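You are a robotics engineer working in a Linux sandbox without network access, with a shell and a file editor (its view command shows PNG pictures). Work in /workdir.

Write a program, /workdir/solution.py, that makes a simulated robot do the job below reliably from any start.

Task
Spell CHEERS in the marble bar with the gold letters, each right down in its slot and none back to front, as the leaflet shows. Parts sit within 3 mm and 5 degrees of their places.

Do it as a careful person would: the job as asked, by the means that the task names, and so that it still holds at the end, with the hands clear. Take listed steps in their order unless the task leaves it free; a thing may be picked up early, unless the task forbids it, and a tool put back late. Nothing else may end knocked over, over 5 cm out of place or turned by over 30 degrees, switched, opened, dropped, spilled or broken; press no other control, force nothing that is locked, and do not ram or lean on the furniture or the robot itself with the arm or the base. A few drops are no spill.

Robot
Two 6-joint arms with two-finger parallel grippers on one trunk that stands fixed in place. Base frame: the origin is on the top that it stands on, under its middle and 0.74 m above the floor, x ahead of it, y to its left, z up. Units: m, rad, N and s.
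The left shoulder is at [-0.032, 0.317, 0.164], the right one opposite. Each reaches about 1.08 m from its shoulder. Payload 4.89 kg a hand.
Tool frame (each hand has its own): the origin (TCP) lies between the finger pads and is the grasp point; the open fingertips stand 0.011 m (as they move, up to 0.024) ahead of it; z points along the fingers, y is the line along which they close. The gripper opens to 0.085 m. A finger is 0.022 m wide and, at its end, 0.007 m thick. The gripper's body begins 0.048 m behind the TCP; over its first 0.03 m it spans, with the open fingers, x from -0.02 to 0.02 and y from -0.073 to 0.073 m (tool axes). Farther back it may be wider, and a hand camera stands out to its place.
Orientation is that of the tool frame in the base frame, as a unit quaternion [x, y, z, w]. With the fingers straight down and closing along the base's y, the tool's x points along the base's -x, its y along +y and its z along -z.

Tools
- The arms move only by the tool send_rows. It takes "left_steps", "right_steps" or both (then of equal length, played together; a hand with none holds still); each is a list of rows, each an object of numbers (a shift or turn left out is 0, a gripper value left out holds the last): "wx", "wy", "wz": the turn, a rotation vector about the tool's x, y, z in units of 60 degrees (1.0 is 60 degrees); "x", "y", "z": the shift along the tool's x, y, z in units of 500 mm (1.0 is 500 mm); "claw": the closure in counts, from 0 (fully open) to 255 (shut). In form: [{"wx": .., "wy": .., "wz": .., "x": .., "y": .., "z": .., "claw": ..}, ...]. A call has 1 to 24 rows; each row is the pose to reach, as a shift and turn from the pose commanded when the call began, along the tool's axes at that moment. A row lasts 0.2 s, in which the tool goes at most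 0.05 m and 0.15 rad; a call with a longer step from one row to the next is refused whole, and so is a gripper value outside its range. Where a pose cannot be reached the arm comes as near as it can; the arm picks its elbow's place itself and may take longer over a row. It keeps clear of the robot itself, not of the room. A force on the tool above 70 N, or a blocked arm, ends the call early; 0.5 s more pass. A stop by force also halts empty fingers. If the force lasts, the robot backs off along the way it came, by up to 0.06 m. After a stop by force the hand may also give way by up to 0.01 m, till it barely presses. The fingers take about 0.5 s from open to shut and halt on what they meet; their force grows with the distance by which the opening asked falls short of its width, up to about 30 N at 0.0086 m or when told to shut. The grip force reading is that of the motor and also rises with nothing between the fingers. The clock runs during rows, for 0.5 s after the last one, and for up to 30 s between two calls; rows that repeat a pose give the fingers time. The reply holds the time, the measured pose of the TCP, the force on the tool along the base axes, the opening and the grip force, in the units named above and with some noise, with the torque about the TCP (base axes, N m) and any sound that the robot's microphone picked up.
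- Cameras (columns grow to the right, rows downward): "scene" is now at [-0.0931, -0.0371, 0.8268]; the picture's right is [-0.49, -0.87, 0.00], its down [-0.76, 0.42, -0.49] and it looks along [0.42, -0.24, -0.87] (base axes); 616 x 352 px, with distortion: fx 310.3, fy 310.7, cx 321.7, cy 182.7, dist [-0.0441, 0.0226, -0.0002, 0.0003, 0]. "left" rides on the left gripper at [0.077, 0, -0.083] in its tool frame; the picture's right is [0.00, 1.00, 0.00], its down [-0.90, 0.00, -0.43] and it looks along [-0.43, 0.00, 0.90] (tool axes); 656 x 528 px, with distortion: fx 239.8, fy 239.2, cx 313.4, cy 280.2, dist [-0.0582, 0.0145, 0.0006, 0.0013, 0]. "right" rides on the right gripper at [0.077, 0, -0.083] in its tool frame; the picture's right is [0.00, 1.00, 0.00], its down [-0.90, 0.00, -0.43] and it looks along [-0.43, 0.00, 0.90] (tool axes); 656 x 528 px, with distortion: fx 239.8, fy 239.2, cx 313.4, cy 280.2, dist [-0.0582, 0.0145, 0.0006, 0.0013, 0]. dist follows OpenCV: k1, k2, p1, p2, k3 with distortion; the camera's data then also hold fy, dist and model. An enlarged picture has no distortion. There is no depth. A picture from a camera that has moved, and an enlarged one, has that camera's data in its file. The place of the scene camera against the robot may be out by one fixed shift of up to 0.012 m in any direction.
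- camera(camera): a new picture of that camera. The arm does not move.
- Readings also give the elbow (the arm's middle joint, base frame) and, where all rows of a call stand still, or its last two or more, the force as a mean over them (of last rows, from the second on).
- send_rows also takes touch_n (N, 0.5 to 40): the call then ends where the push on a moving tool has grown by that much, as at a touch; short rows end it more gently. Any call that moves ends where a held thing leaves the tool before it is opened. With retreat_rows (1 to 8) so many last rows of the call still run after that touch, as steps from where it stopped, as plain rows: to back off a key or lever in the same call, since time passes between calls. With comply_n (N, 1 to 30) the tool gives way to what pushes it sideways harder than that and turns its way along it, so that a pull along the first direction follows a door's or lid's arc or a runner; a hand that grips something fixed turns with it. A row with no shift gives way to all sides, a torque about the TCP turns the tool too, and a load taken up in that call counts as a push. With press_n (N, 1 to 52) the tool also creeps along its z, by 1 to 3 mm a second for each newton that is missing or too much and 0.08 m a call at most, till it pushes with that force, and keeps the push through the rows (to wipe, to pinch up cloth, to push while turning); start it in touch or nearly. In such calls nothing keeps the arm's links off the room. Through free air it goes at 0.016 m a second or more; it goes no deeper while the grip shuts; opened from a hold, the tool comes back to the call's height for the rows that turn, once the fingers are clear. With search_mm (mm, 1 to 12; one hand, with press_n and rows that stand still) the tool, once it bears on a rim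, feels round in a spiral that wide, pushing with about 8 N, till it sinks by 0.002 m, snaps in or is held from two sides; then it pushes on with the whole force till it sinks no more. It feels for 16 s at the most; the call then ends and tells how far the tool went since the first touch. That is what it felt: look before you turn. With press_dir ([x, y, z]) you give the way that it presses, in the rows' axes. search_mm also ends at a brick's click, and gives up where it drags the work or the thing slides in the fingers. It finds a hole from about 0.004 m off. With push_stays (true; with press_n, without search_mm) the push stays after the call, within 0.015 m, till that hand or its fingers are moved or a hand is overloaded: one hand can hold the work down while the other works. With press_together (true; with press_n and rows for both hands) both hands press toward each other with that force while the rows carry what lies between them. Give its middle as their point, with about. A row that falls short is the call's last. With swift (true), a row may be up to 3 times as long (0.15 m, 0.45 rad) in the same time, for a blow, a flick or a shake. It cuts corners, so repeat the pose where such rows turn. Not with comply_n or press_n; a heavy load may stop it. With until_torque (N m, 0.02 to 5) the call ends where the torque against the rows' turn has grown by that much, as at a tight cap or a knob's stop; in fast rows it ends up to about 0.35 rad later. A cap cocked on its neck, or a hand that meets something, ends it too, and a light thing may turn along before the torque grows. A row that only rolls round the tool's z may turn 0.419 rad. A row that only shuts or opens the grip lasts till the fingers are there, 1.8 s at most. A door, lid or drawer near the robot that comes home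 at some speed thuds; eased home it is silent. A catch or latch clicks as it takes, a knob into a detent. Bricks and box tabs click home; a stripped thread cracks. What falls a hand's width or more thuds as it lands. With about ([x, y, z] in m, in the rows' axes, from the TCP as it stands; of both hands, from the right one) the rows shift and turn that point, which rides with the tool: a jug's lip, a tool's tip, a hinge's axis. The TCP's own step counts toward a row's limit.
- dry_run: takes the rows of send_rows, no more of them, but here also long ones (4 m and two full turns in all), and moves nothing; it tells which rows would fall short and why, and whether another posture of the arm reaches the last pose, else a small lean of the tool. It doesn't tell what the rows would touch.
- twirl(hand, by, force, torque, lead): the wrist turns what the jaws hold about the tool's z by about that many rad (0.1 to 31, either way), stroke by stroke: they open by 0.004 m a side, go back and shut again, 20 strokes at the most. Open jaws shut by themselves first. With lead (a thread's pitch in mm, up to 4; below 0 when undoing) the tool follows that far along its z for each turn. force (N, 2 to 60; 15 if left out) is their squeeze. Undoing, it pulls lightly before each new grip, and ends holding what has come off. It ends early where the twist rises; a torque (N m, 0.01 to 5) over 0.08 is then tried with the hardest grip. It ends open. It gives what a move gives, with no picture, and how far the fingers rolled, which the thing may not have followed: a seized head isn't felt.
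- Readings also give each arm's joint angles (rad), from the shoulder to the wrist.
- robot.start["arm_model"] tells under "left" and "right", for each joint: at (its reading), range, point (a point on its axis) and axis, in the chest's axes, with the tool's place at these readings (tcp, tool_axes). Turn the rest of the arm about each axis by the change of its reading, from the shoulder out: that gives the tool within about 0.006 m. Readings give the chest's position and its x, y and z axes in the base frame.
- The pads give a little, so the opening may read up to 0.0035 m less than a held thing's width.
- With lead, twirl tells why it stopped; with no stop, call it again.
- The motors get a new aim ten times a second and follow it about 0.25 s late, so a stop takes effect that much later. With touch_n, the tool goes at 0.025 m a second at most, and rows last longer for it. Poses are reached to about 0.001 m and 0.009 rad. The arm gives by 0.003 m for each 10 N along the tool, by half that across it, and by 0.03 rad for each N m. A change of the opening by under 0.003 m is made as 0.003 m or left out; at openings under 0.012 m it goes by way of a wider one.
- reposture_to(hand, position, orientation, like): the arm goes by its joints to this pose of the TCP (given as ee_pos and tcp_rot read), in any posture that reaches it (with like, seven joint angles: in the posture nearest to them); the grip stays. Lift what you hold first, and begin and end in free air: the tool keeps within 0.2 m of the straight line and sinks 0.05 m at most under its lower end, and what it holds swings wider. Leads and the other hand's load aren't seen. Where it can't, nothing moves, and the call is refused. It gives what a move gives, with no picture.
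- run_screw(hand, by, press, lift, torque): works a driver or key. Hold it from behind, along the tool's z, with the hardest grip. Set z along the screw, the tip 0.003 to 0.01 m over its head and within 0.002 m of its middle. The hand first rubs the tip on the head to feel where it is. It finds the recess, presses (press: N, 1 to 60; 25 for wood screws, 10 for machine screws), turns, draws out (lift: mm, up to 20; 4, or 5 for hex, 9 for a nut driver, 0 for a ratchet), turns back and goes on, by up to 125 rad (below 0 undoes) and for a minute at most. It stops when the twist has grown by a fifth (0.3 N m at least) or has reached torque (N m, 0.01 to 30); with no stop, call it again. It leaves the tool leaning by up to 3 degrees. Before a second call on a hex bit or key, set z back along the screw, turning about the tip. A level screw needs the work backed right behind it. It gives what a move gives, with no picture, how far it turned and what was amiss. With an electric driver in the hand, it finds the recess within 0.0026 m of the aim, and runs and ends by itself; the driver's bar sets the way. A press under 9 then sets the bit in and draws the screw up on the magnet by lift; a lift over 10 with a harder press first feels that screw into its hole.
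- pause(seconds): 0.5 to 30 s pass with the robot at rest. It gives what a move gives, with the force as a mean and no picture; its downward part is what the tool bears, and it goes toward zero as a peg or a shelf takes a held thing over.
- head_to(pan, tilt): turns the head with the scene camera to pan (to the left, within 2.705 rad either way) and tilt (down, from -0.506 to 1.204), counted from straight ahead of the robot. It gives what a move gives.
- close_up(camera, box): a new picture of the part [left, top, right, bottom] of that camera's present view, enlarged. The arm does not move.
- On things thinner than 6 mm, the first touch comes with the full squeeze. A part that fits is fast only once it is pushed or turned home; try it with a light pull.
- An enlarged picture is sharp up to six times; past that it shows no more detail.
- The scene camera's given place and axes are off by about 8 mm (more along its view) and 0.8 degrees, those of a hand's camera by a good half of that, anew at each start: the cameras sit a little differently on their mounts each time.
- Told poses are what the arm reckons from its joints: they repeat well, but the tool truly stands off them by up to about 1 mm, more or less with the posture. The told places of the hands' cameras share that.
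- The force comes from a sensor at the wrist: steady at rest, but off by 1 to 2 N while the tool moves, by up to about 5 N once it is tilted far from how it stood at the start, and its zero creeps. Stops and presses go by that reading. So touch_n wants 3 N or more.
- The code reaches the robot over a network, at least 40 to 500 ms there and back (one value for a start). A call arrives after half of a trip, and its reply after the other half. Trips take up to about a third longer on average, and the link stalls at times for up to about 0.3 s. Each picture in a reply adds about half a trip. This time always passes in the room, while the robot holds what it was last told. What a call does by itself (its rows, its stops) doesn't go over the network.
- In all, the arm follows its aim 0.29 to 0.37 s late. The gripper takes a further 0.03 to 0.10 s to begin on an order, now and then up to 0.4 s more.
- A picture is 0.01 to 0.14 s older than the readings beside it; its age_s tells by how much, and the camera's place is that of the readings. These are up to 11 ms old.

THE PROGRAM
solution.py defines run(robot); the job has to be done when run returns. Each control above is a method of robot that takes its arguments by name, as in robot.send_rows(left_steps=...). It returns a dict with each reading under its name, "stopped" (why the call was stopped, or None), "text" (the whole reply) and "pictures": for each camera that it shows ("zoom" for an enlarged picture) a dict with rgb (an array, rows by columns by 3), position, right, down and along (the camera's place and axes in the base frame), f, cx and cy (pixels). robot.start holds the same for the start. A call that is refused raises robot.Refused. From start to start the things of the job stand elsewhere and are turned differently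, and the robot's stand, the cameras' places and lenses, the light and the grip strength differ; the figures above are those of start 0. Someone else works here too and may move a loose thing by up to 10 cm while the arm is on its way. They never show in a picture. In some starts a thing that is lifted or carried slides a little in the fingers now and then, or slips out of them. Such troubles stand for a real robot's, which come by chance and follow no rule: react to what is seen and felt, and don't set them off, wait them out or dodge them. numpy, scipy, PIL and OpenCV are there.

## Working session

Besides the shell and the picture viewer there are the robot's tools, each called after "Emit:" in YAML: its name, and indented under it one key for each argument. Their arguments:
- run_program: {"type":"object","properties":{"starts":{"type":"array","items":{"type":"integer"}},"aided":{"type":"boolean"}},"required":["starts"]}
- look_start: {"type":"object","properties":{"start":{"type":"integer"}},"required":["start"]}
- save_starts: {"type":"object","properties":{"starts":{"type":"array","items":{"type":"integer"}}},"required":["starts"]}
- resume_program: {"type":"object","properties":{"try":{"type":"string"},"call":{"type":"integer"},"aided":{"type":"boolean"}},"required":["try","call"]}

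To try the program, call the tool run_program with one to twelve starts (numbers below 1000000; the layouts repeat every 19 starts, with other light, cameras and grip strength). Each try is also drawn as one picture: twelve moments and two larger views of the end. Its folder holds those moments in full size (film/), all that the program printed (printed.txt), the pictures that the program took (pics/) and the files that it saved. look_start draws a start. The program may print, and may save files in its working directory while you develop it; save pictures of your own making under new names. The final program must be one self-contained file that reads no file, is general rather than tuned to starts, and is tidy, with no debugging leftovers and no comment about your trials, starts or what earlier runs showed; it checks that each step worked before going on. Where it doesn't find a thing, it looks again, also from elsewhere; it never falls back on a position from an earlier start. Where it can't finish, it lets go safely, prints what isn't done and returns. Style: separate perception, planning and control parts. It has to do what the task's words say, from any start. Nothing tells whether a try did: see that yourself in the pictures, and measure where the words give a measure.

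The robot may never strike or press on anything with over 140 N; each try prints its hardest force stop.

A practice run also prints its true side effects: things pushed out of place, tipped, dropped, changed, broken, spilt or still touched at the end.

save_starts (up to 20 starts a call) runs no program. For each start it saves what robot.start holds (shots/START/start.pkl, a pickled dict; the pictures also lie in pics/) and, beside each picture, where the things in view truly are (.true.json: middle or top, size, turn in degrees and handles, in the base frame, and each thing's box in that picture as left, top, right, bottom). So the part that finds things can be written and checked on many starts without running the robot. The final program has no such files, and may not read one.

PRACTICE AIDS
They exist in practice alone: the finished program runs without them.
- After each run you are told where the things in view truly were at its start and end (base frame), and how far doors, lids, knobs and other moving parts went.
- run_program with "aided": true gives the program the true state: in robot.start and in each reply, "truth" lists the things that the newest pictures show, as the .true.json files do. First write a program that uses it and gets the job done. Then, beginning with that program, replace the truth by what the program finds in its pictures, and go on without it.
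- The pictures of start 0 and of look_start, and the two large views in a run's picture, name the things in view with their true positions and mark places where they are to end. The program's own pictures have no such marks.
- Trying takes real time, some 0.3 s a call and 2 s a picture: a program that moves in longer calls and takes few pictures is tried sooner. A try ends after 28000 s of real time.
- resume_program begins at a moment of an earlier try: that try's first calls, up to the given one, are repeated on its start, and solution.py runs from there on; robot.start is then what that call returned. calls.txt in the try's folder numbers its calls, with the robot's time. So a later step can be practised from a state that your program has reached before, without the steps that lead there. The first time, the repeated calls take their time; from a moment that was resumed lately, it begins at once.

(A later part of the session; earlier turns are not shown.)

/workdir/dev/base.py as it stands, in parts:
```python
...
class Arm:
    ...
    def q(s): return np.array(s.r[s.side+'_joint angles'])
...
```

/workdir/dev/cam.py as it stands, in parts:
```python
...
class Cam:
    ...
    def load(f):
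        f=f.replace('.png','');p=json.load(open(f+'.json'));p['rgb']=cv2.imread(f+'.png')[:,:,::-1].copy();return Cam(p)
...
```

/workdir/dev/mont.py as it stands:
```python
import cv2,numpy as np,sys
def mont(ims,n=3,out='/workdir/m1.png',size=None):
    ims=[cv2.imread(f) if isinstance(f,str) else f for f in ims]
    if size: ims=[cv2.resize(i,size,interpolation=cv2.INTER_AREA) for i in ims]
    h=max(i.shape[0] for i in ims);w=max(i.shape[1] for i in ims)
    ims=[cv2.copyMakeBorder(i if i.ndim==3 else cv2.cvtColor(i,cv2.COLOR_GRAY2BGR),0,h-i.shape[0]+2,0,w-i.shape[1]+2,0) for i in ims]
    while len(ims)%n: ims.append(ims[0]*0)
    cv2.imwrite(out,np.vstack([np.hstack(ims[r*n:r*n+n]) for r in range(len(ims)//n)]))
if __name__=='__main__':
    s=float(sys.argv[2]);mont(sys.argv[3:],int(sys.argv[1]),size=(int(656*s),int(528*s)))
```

Emit:
run_program:
  starts: [6]
  aided: true

```text
start 6: the program ran to its end; ended at 170 s after 124 calls; force stops 0; side effects: none; picture: runs/008_start6/film.png
truly, at the start (base frame, m): marble bar middle [0.177, -0.266, 0.014], turned -92.0 degrees; c-shaped letter middle [0.29, -0.48, 0.054], turned -90.0 degrees; h-shaped letter middle [0.29, -0.556, 0.055], turned -90.0 degrees; e-shaped letter middle [0.29, -0.024, 0.055], turned -90.0 degrees; e-shaped letter middle [0.29, -0.328, 0.055], turned 90.0 degrees; r-shaped letter middle [0.29, -0.176, 0.055], turned -90.0 degrees; s-shaped letter middle [0.29, -0.1, 0.054], turned 90.0 degrees; sign leaflet middle [0.526, -0.33, 0.133], turned -106.0 degrees; t-shaped letter middle [0.29, -0.252, 0.055], turned -90.0 degrees
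truly, at the end (base frame, m): marble bar middle [0.177, -0.265, 0.014], turned -92.0 degrees; c-shaped letter middle [0.29, -0.48, 0.054], turned -90.0 degrees; h-shaped letter middle [0.29, -0.555, 0.055], turned -90.0 degrees; e-shaped letter middle [0.29, -0.024, 0.055], turned -90.0 degrees; e-shaped letter middle [0.29, -0.328, 0.055], turned 90.0 degrees; r-shaped letter middle [0.29, -0.176, 0.055], turned -90.0 degrees; s-shaped letter middle [0.29, -0.1, 0.054], turned 90.0 degrees; t-shaped letter middle [0.29, -0.252, 0.055], turned -90.0 degrees; o-shaped letter middle [0.29, -0.404, 0.054], turned -90.0 degrees; flute bowl middle [0.24, 0.202, 0.076], turned -90.0 degrees; sign leaflet middle [0.526, -0.33, 0.133], turned -106.0 degrees
   left ['stopped in row 3 (left hand): the force on the tool changed by as much as was asked; the commanded pose now li']
   left ['the left forearm leant on something, up to 25 N', 'stops so far: 1', 'stopped in row 18 (left hand): the arm was blocked (forearm on something outside); the commanded pose is now t']
   right ['stops so far: 1']
   right ['stops so far: 1']
   right ['stops so far: 1']
   right ['stops so far: 1']
   right ['stops so far: 1']
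   right ['stops so far: 1']
   right ['stops so far: 1']
   right ['stops so far: 1']
   right ['stops so far: 1']
   right ['stops so far: 1']
   left ['the left forearm leant on something, up to 40 N', 'stops so far: 2', 'stopped in row 3 (left hand): the arm was blocked; the commanded pose is now the measured one']
   right ['stops so far: 2']
   right ['stops so far: 2']
   right ['stops so far: 2']
   right ['stops so far: 2']
   right ['stops so far: 2']
```

```bash
cd /workdir; cat runs/008_start6/log.txt | cut -c1-330; ls runs/008_start6/pics/*.png | xargs -n1 basename | xargs; grep -n -i "block\|stop" runs/008_start6/calls.txt | head
```

```text
touch [ 0.1804 -0.1676  0.0482] 0.0525
drag [ 0.182  -0.1118  0.0477] [0.3, -7.6, 29.9] [[0.177, -0.265, 0.014]] [0.177, -0.266, 0.014]
[-0.522 -0.635  0.     2.037  1.403  1.569 -2.093]
R 0.08 -0.56 : row 3 (row 3: joint 6 at its end (1 is at the shoulder); short by 0.055
R 0.08 -0.48 : row 3 (row 3: the arm would meet the robot's body; short by 0.098 m and
R 0.08 -0.42 : row 3 (row 3: the arm would meet the robot's body; short by 0.107 m and
R 0.08 -0.36 : row 3 (row 3: the arm would meet the robot's body; short by 0.104 m and
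R 0.08 -0.3 : row 3 (row 3: the arm would meet the robot's body; short by 0.077 m and
R 0.08 -0.25 : row 3 (row 3: the arm would meet the robot's body; short by 0.025 m and
R 0.12 -0.56 : row 3 (row 3: joint 6 at its end (1 is at the shoulder); short by 0.055
R 0.12 -0.48 : row 3 (row 3: the arm would meet the robot's body; short by 0.091 m and
R 0.12 -0.42 : row 3 (row 3: the arm would meet the robot's body; short by 0.113 m and
R 0.12 -0.36 : row 3 (row 3: the arm would meet the robot's body; short by 0.101 m and
R 0.12 -0.3 : row 3 (row 3: the arm would meet the robot's body; short by 0.073 m and
R 0.12 -0.25 : row 3 (row 3: the arm would meet the robot's body; short by 0.021 m and
R 0.2 -0.56 : row 3 (row 3: joint 6 at its end (1 is at the shoulder); short by 0.055
R 0.2 -0.48 : row 3 (row 3: the arm would meet the robot's body; short by 0.091 m and
R 0.2 -0.42 : row 3 (row 3: the arm would meet the robot's body; short by 0.114 m and
R 0.2 -0.36 : row 3 (row 3: the arm would meet the robot's body; short by 0.073 m and
R 0.2 -0.3 : row 3 (row 3: the arm would meet the robot's body; short by 0.037 m and
R 0.2 -0.25 
Rmast 0.05 
Rmast 0 : row 3 (row 3: the arm would meet the robot's body; short by 0.023 m and
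Rmast -0.05 
[-0.637 -0.637  0.     2.039  1.403  1.566 -2.206]
held [ 0.2902 -0.1998  0.2205] [{'name': 'c-shaped letter', 'centre': [0.291, -0.2, 0.195], 'size': [0.056, 0.014, 0.096], 'yaw': -180.0, 'tilt': 1, 'foot_top_z': [0.146, 0.243]}, {'name': 'h-shaped letter', 'centre': [0.29, -0.556, 0.055], 'size': [0.056, 0.014, 0.097], 'yaw': -90.0, 'tilt': 0, 'foot_top_z': [0.006, 0.103]}]
[ 0.241  0.675  0.     2.084 -0.782  0.162 -2.143]
held [ 0.2897 -0.2004  0.2206] [{'name': 'c-shaped letter', 'centre': [0.29, -0.48, 0.054], 'size': [0.056, 0.014, 0.096], 'yaw': -90.0, 'tilt': 0, 'foot_top_z': [0.006, 0.102]}, {'name': 'h-shaped letter', 'centre': [0.29, -0.201, 0.196], 'size': [0.056, 0.014, 0.097], 'yaw': -180.0, 'tilt': 0, 'foot_top_z': [0.147, 0.245]}]
[ 0.276  0.733  0.     2.096 -0.871  0.218 -2.288]
000_left.png 000_right.png 000_scene.png 006_left.png 010_left.png 014_left.png 018_left.png 021_left.png 026_left.png 027_zoom.png 031_left.png 032_zoom.png 035_left.png 036_zoom.png 040_left.png 041_zoom.png 046_left.png 081_right.png 085_right.png 088_right.png 092_right.png 108_left.png 109_zoom.png 110_left.png 111_zoom.png 115_left.png 116_zoom.png 117_left.png 118_zoom.png 136_left.png 137_zoom.png 147_left.png 148_zoom.png
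```

View /workdir/runs/008_start6/film.png

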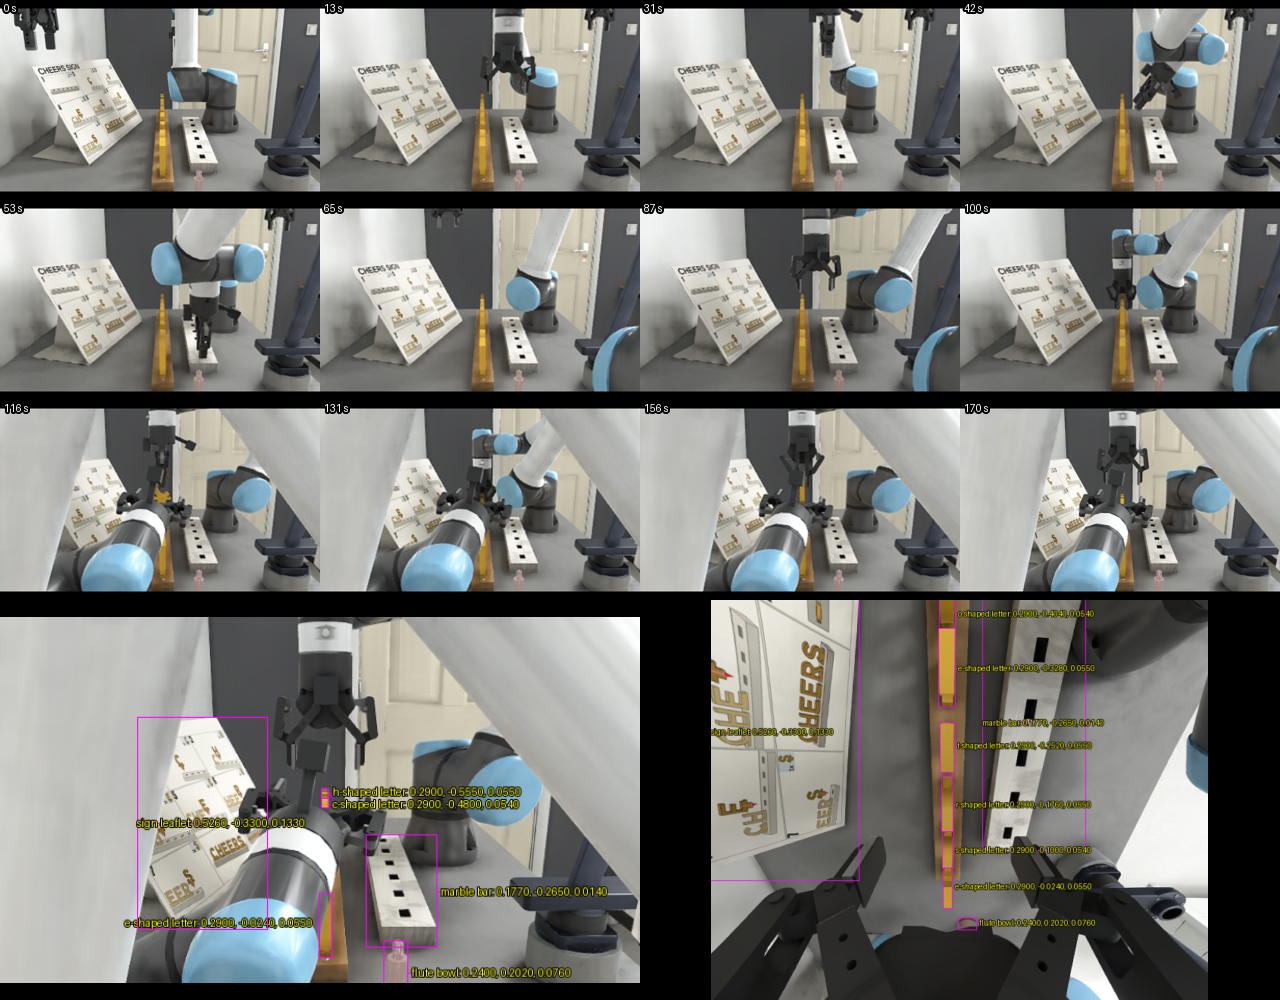

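```bash
cd /workdir
cd runs/008_start6/pics; python3 /workdir/dev/mont.py 4 0.7 027_zoom.png 032_zoom.png 036_zoom.png 041_zoom.png 109_zoom.png 111_zoom.png 116_zoom.png 118_zoom.png 137_zoom.png 148_zoom.png 014_left.png 088_right.png
```

```text
(no output)
```

View /workdir/m1.png

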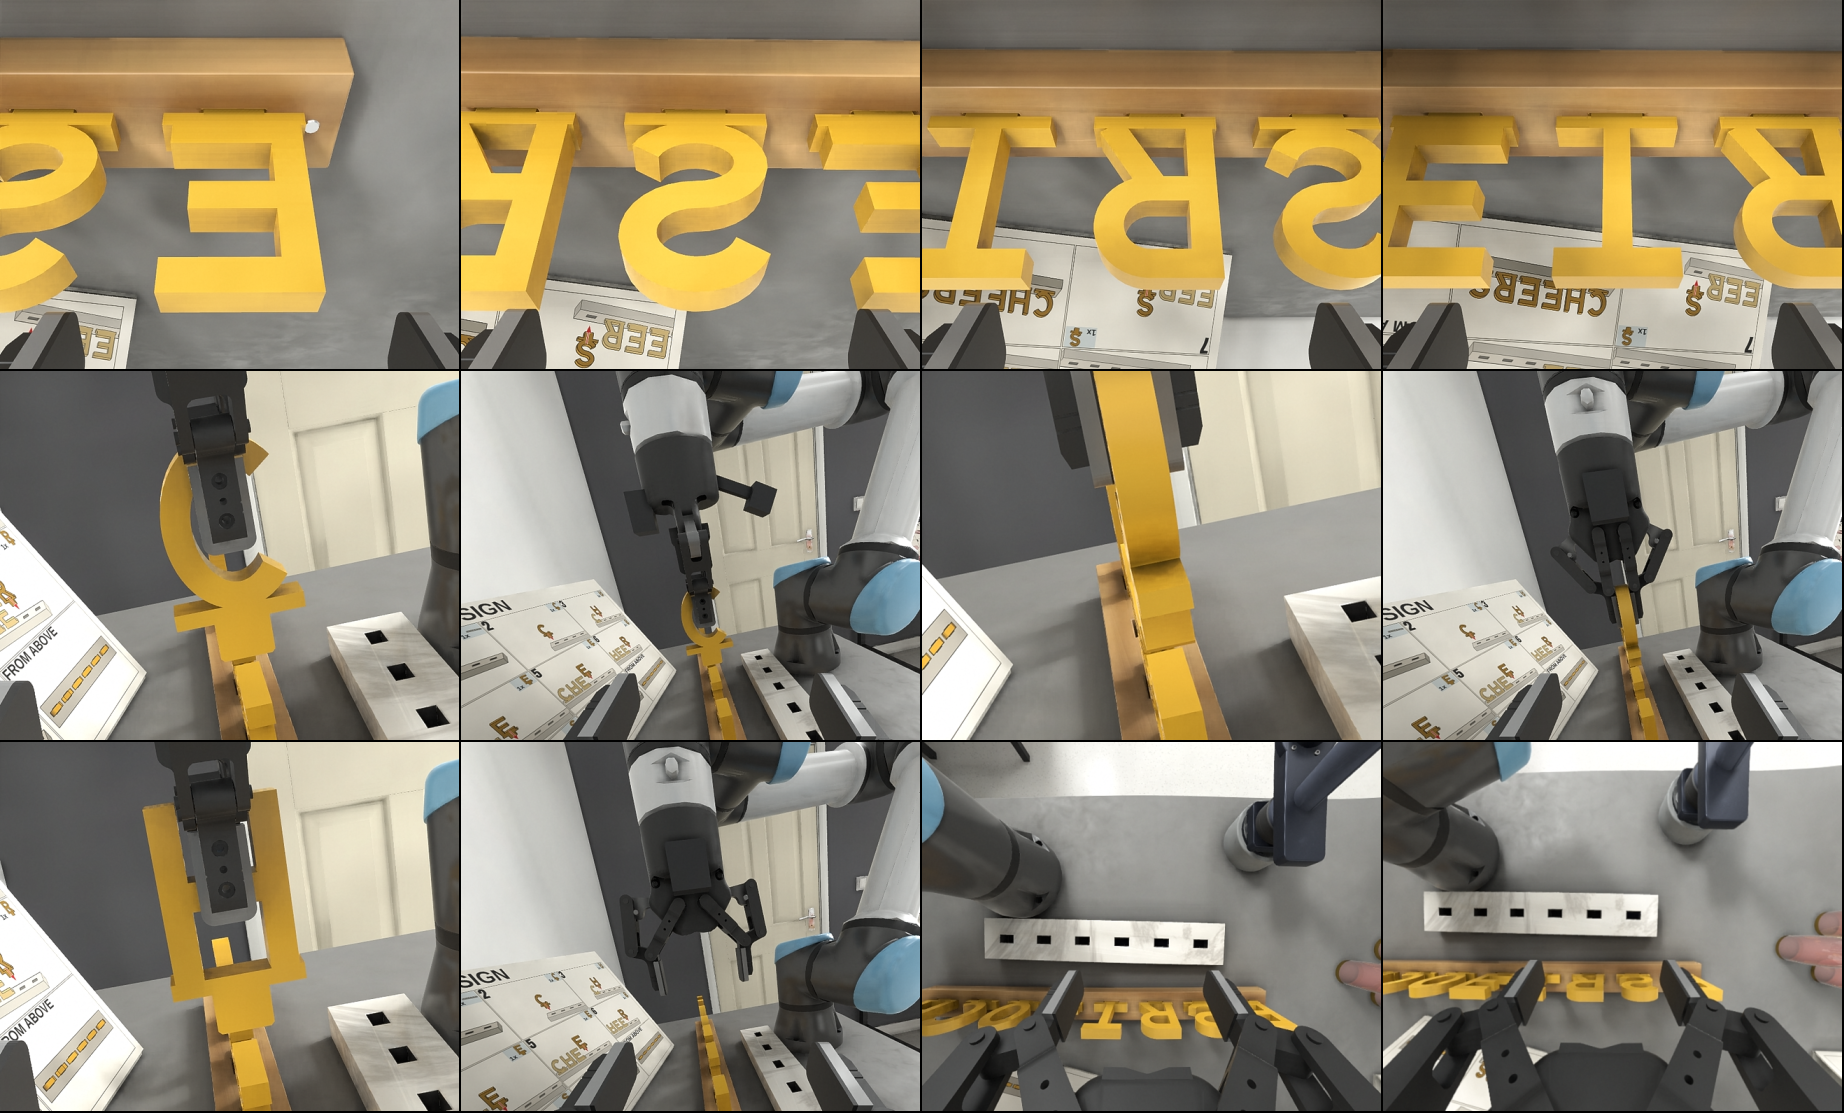

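```bash
cd /workdir; mkdir -p parts; cat > parts/00_head.py <<'E'
"""Spell CHEERS in the marble bar with the gold letters.

The file has five parts: geometry, the shapes of the things, perception,
planning and control.  Lengths are in metres, angles in radians, and a pose
is a 4 x 4 matrix in the base frame unless its name says otherwise.
"""
import itertools

import cv2
import numpy as np
from scipy.optimize import least_squares
from scipy.spatial.transform import Rotation

WORD = "CHEERS"


class Trouble(Exception):
    """A step did not work; the text says why."""


# ======================================================================
# Geometry
# ======================================================================

UP = np.array([0.0, 0.0, 1.0])


def pose(rotation=None, position=(0, 0, 0)):
    matrix = np.eye(4)
    if rotation is not None:
        matrix[:3, :3] = rotation
    matrix[:3, 3] = position
    return matrix


def turn(vector):
    return cv2.Rodrigues(np.asarray(vector, float))[0]


def rot_x(angle):
    return turn([angle, 0, 0])


def rot_y(angle):
    return turn([0, angle, 0])


def rot_z(angle):
    return turn([0, 0, angle])


def shift(x=0.0, y=0.0, z=0.0):
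    return pose(None, (x, y, z))


def nudge(six):
    """The pose made of a shift (three numbers) and a rotation vector (three more)."""
    return pose(turn(six[3:6]), six[:3])


def inverse(matrix):
    return pose(matrix[:3, :3].T, -matrix[:3, :3].T @ matrix[:3, 3])


def apply(matrix, points):
    return np.asarray(points, float) @ matrix[:3, :3].T + matrix[:3, 3]


def unit(vector):
    return np.asarray(vector, float) / np.linalg.norm(vector)


def heading(matrix):
    return np.arctan2(matrix[1, 0], matrix[0, 0])


def wrap(angle):
    return (angle + np.pi) % (2 * np.pi) - np.pi


def rotation_between(first, second):
    return Rotation.from_matrix(first[:3, :3].T @ second[:3, :3]).as_rotvec()


def gap(first, second):
    """Distance and angle between two poses."""
    return (np.linalg.norm(first[:3, 3] - second[:3, 3]),
            np.linalg.norm(rotation_between(first, second)))


def at_height(matrix, height):
    return shift(z=height - matrix[2, 3]) @ matrix


def steps_between(start, end, length, angle):
    """Evenly spaced poses after start, up to end."""
    vector = rotation_between(start, end)
    travel = end[:3, 3] - start[:3, 3]
    count = int(np.ceil(max(np.linalg.norm(travel) / length, np.linalg.norm(vector) / angle, 1e-6)))
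    return [pose(start[:3, :3] @ turn(vector * k / count), start[:3, 3] + travel * k / count)
            for k in range(1, count + 1)]


def steps_along(start, waypoints, length, angle):
    steps = []
    for waypoint in waypoints:
        steps += steps_between(steps[-1] if steps else start, waypoint, length, angle)
    return steps

E
cat > dev/calib0.py <<'E'
exec(open('/workdir/parts/00_head.py').read())
import json,sys
sys.path.insert(0,'/workdir/dev')
from mont import mont
np.set_printoptions(precision=4,suppress=True,linewidth=160)
class V:
    def __init__(s,f):
        p=json.load(open(f+'.json'));s.rgb=cv2.imread(f+'.png')[:,:,::-1].copy()
        u,_,vt=np.linalg.svd(np.array([p['right'],p['down'],p['along']]).T);s.told=pose(u@vt,p['position']);s.T=s.told
        s.K=np.array([[p['f'],0,p['cx']],[0,p.get('fy',p['f']),p['cy']],[0,0,1.]]);s.D=np.array(p.get('dist',[0]*5),float)
        s.g=s.rgb.astype(np.float32).mean(2)
    def proj(s,P,T=None):
        X=apply(inverse(s.T if T is None else T),P)
        x=X[...,0]/X[...,2];y=X[...,1]/X[...,2];k1,k2,p1,p2,k3=s.D;r2=x*x+y*y;g=1+k1*r2+k2*r2*r2
        return np.stack([s.K[0,0]*(x*g+2*p1*x*y+p2*(r2+2*x*x))+s.K[0,2],s.K[1,1]*(y*g+p1*(r2+2*y*y)+2*p2*x*y)+s.K[1,2]],-1)
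    def rect(s,o,u,v,w,h,res):
        a,b=np.meshgrid(np.arange(int(w/res))*res,np.arange(int(h/res))*res)
        uv=s.proj(np.array(o)+a[...,None]*np.array(u)+b[...,None]*np.array(v)).astype(np.float32)
        return cv2.remap(s.rgb,uv[...,0],uv[...,1],cv2.INTER_CUBIC)
def rim(pitch=.066,a=.01225,b=.0075):
    P=[];N=[]
    for i in range(6):
        c=(i-2.5)*pitch
        for s in (-1,1):
            for t in np.linspace(-.7,.7,6): P.append([c+t*a,s*b,0]);N.append([0,s,0])
            for t in np.linspace(-.55,.55,4): P.append([c+s*a,t*b,0]);N.append([s,0,0])
    return np.array(P),np.array(N,float)
def measure(v,B,w):
    P,N=rim();uv=v.proj(apply(B,P));t=v.proj(apply(B,P+1e-4*np.cross(N,UP)))-uv;o=v.proj(apply(B,P+1e-4*N))-uv
    n=t[:,::-1]*[1,-1];n/=np.linalg.norm(n,axis=1)[:,None];n*=np.sign((n*o).sum(1))[:,None]
    s=np.arange(-w-2,w+2.01,.25);q=(uv[:,None]+s[None,:,None]*n[:,None]).astype(np.float32)
    pr=cv2.remap(v.g,q[...,0],q[...,1],cv2.INTER_LINEAR,borderValue=np.nan)
    g=pr[:,8:]-pr[:,:-8];g=np.nan_to_num(g);k=g.argmax(1);ss=s[4:-4]
    wt=np.clip(g-.5*g.max(1)[:,None],0,None)*(abs(ss[None]-ss[k][:,None])<2);off=(wt*ss).sum(1)/(wt.sum(1)+1e-9)
    ok=(g.max(1)>40)&np.isfinite(pr).all(1)
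    return ok,uv+off[:,None]*n,n
def ba(vs,bar0,verbose=True):
    x=np.r_[np.zeros(6),bar0,.066,.01225,.0075,0,np.zeros(6*len(vs))]
    B=lambda x:pose(rot_z(x[8]),[x[6],x[7],.028])
    for w in (7,4,2,2):
        for i,v in enumerate(vs): v.T=v.told@nudge(x[:6])@nudge(x[13+6*i:19+6*i])
        M=[measure(v,B(x),w) for v in vs]
        def res(x):
            P=apply(B(x),rim(*x[9:12])[0]);r=[]
            for i,(v,(ok,uv,n)) in enumerate(zip(vs,M)):
                r.append((((v.proj(P,v.told@nudge(x[:6])@nudge(x[13+6*i:19+6*i]))-uv)*n).sum(1)[ok]+x[12])/.3)
            return np.concatenate(r+[x[:3]/.004,x[3:6]/.008,(x[13:].reshape(-1,6)/[.0003,.0003,.0003,.001,.001,.001]).ravel()])
        s=least_squares(res,x,loss='soft_l1',x_scale='jac');x=s.x
    if verbose:
        print('X',x[:3]*1000,np.degrees(x[3:6]),'bar',x[6:8],np.degrees(x[8]),'dims',x[9:12]*1000,x[12],'med',np.median(abs(s.fun))*.3,[m[0].sum() for m in M])
        print(x[13:].reshape(-1,6)*1000)
    return nudge(x[:6])
if __name__=='__main__':
    P='/workdir/runs/008_start6/pics/'
    X=ba([V(P+f'{i:03d}_left') for i in (6,10,14,18,21)],[.177,-.266,np.radians(-92)])
    XR=ba([V(P+f'{i:03d}_right') for i in (81,85,88,92)],[.177,-.265,np.radians(-92)])
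    def grid(im,res):
        im=im[:,:,::-1].copy();o=im.copy()
        for k in np.arange(0,max(im.shape),.005/res):
            k=int(round(k));cv2.line(o,(k,0),(k,5000),(255,0,0),1);cv2.line(o,(0,k),(5000,k),(255,0,0),1)
        return cv2.addWeighted(im,.7,o,.3,0)
    ims=[];res=.0002
    for f,y in (('027',-.024),('032',-.1),('036',-.176),('041',-.252)):
        v=V(P+f+'_zoom');v.T=v.told@X
        ims.append(grid(v.rect([.283,y+.035,.11],[0,-1,0],[0,0,-1],.07,.11,res),res))
    for f in ('109','137'):
        v=V(P+f+'_zoom');v.T=v.told@X
        ims.append(grid(v.rect([.29+.035,-.193,.25],[-1,0,0],[0,0,-1],.07,.11,res),res))
    v=V(P+'116_zoom');v.T=v.told@X
    ims.append(grid(v.rect([.29+.035,-.188,.25],[-1,0,0],[0,0,-1],.07,.11,res),res))
    for f in ('111','118','148'):
        v=V(P+f+'_zoom');v.T=v.told@X
        ims.append(grid(v.rect([.29+.1,-.19,.4],[-1,0,0],[0,0,-1],.2,.22,res*2),res*2*2))
    mont(ims[:7],4,'/workdir/m1.png');mont(ims[7:],3,'/workdir/m2.png')
E
python3 dev/calib0.py
```

```text
X [-2.2582 -0.6029  1.8594] [ 0.0081  0.4065 -0.0271] bar [ 0.1773 -0.2657] -91.60882436984821 dims [65.9773 12.4696  7.4895] -0.2890760654786923 med 0.06984165761111324 [np.int64(120), np.int64(80), np.int64(120), np.int64(120), np.int64(120)]
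[[ 0.0033  0.0461  0.0791 -0.2682 -0.4752  0.9229]
 [ 0.0246 -0.047   0.021   0.0433  0.1941 -0.2994]
 [ 0.0114  0.0097 -0.0843 -0.0449  0.1296  0.1019]
 [ 0.0435 -0.     -0.072   0.0451  0.1556 -0.0551]
 [-0.0982 -0.0121  0.0646  0.2231  0.0394 -0.4971]]
X [ 0.978   6.3166 -2.5427] [ 0.0226 -0.3047  0.0489] bar [ 0.1768 -0.2651] -91.35421637352995 dims [65.8574 12.3216  7.3536] -0.36021137465872777 med 0.07881680323400027 [np.int64(80), np.int64(120), np.int64(120), np.int64(120)]
[[-0.009   0.0813 -0.067  -0.0306 -0.02    0.0356]
 [ 0.0618 -0.0609 -0.0075  0.2055 -0.2615  0.3059]
 [-0.0833  0.0115 -0.0329 -0.0153 -0.232   0.1981]
 [ 0.0343 -0.0113  0.0984 -0.1509  0.476  -0.5917]]
```

View /workdir/m1.png

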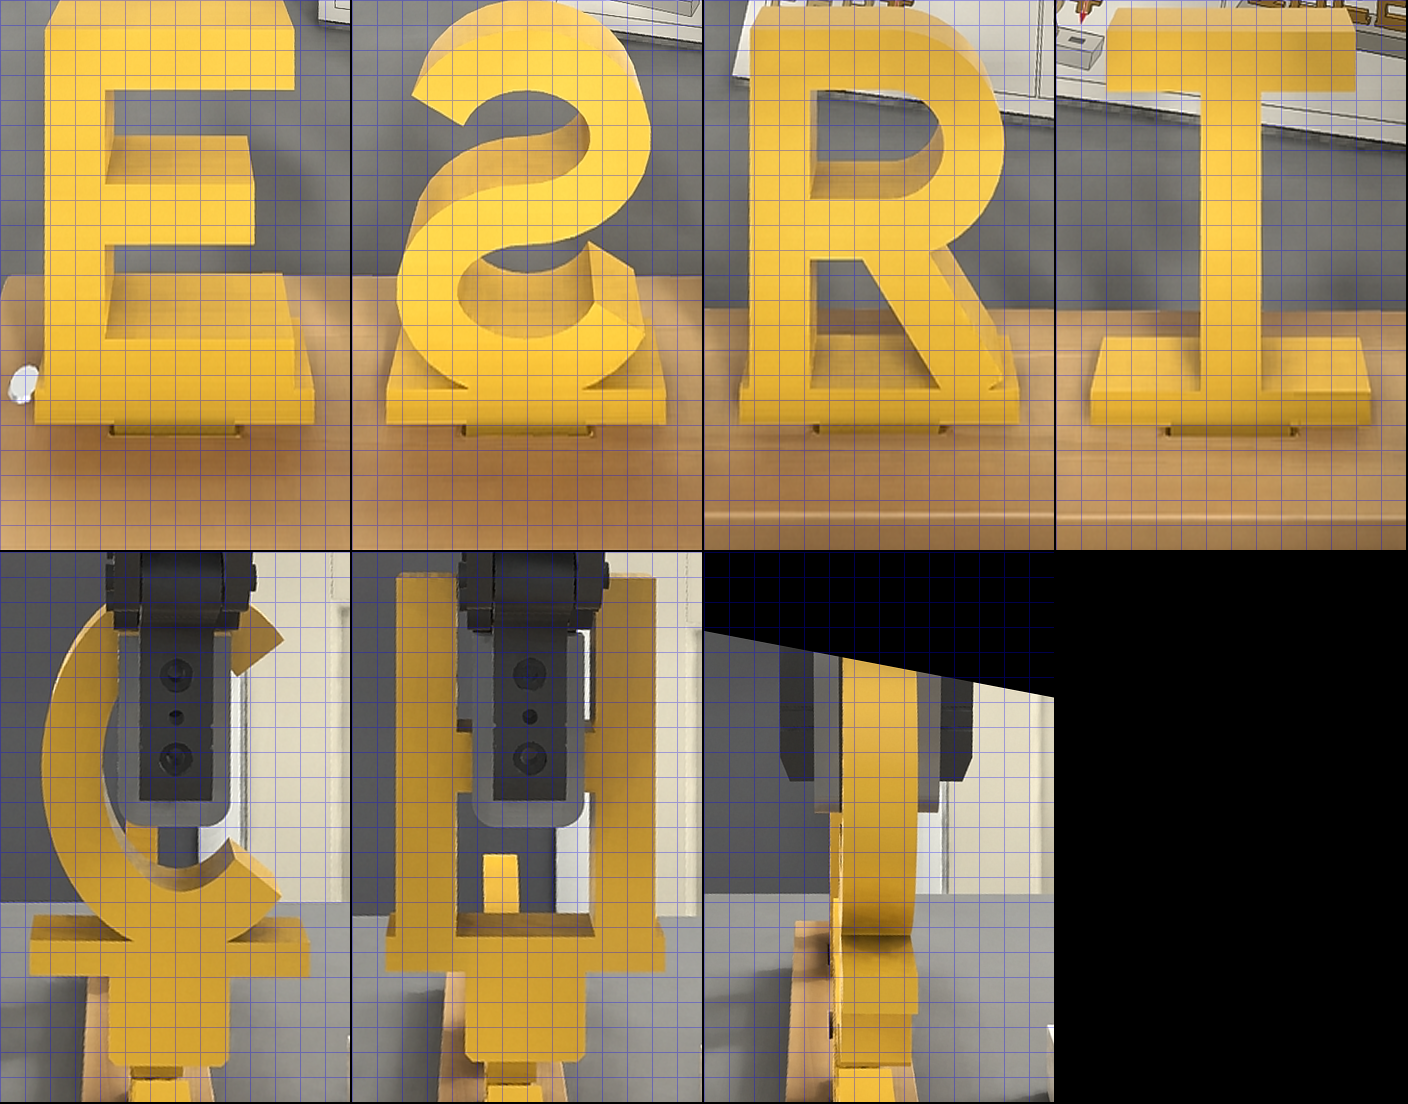

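View /workdir/m2.png

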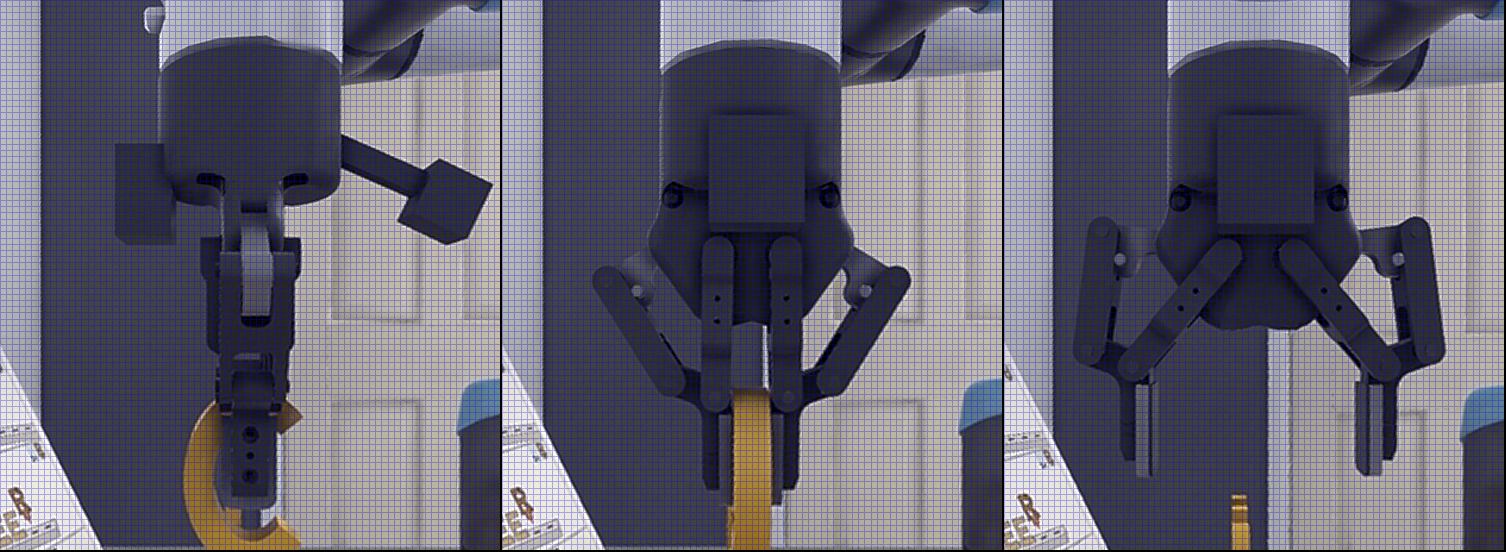

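```bash
cd /workdir
cat > dev/col.py <<'E'
import pickle,cv2,numpy as np,sys
sys.path.insert(0,'/workdir/dev')
from mont import mont
ims=[];H=[]
for i in range(19):
    rgb=pickle.load(open(f'/workdir/shots/{i}/start.pkl','rb'))['pictures']['left']['rgb']
    f=cv2.GaussianBlur(rgb.astype(np.float32),(0,0),.7)
    px=f[::4,::4].reshape(-1,3);m=px.mean(1);px=px[(m>70)&(px.max(1)<240)]
    w=np.median(px/px.mean(1)[:,None],0)
    g=f/w
    s=(g[...,1]-g[...,2])/(g[...,1]+g[...,2]+20);h=(g[...,1]-g[...,2])/np.maximum(g[...,0]-g[...,2],1)
    sel=(g[...,0]-g[...,2])>35
    hist=np.histogram2d(s[sel],h[sel],bins=100,range=[[-.1,.9],[0,1]])[0]
    im=cv2.resize(np.clip(np.log1p(hist)*60,0,255).astype(np.uint8),(300,300),interpolation=cv2.INTER_NEAREST);im=cv2.cvtColor(im,cv2.COLOR_GRAY2BGR)
    for k in range(0,300,30): im[k,:,2]=120;im[:,k,2]=120
    cv2.putText(im,f'{i} {w.round(2)}',(3,15),0,.45,(0,255,0));H.append(im)
    ims.append(np.clip(g,0,255).astype(np.uint8)[:440,:,::-1])
mont(H,7,'/workdir/m1.png',size=(230,230));mont(ims,5,'/workdir/m2.png',size=(360,242))
E
python3 dev/col.py
```

```text
(no output)
```

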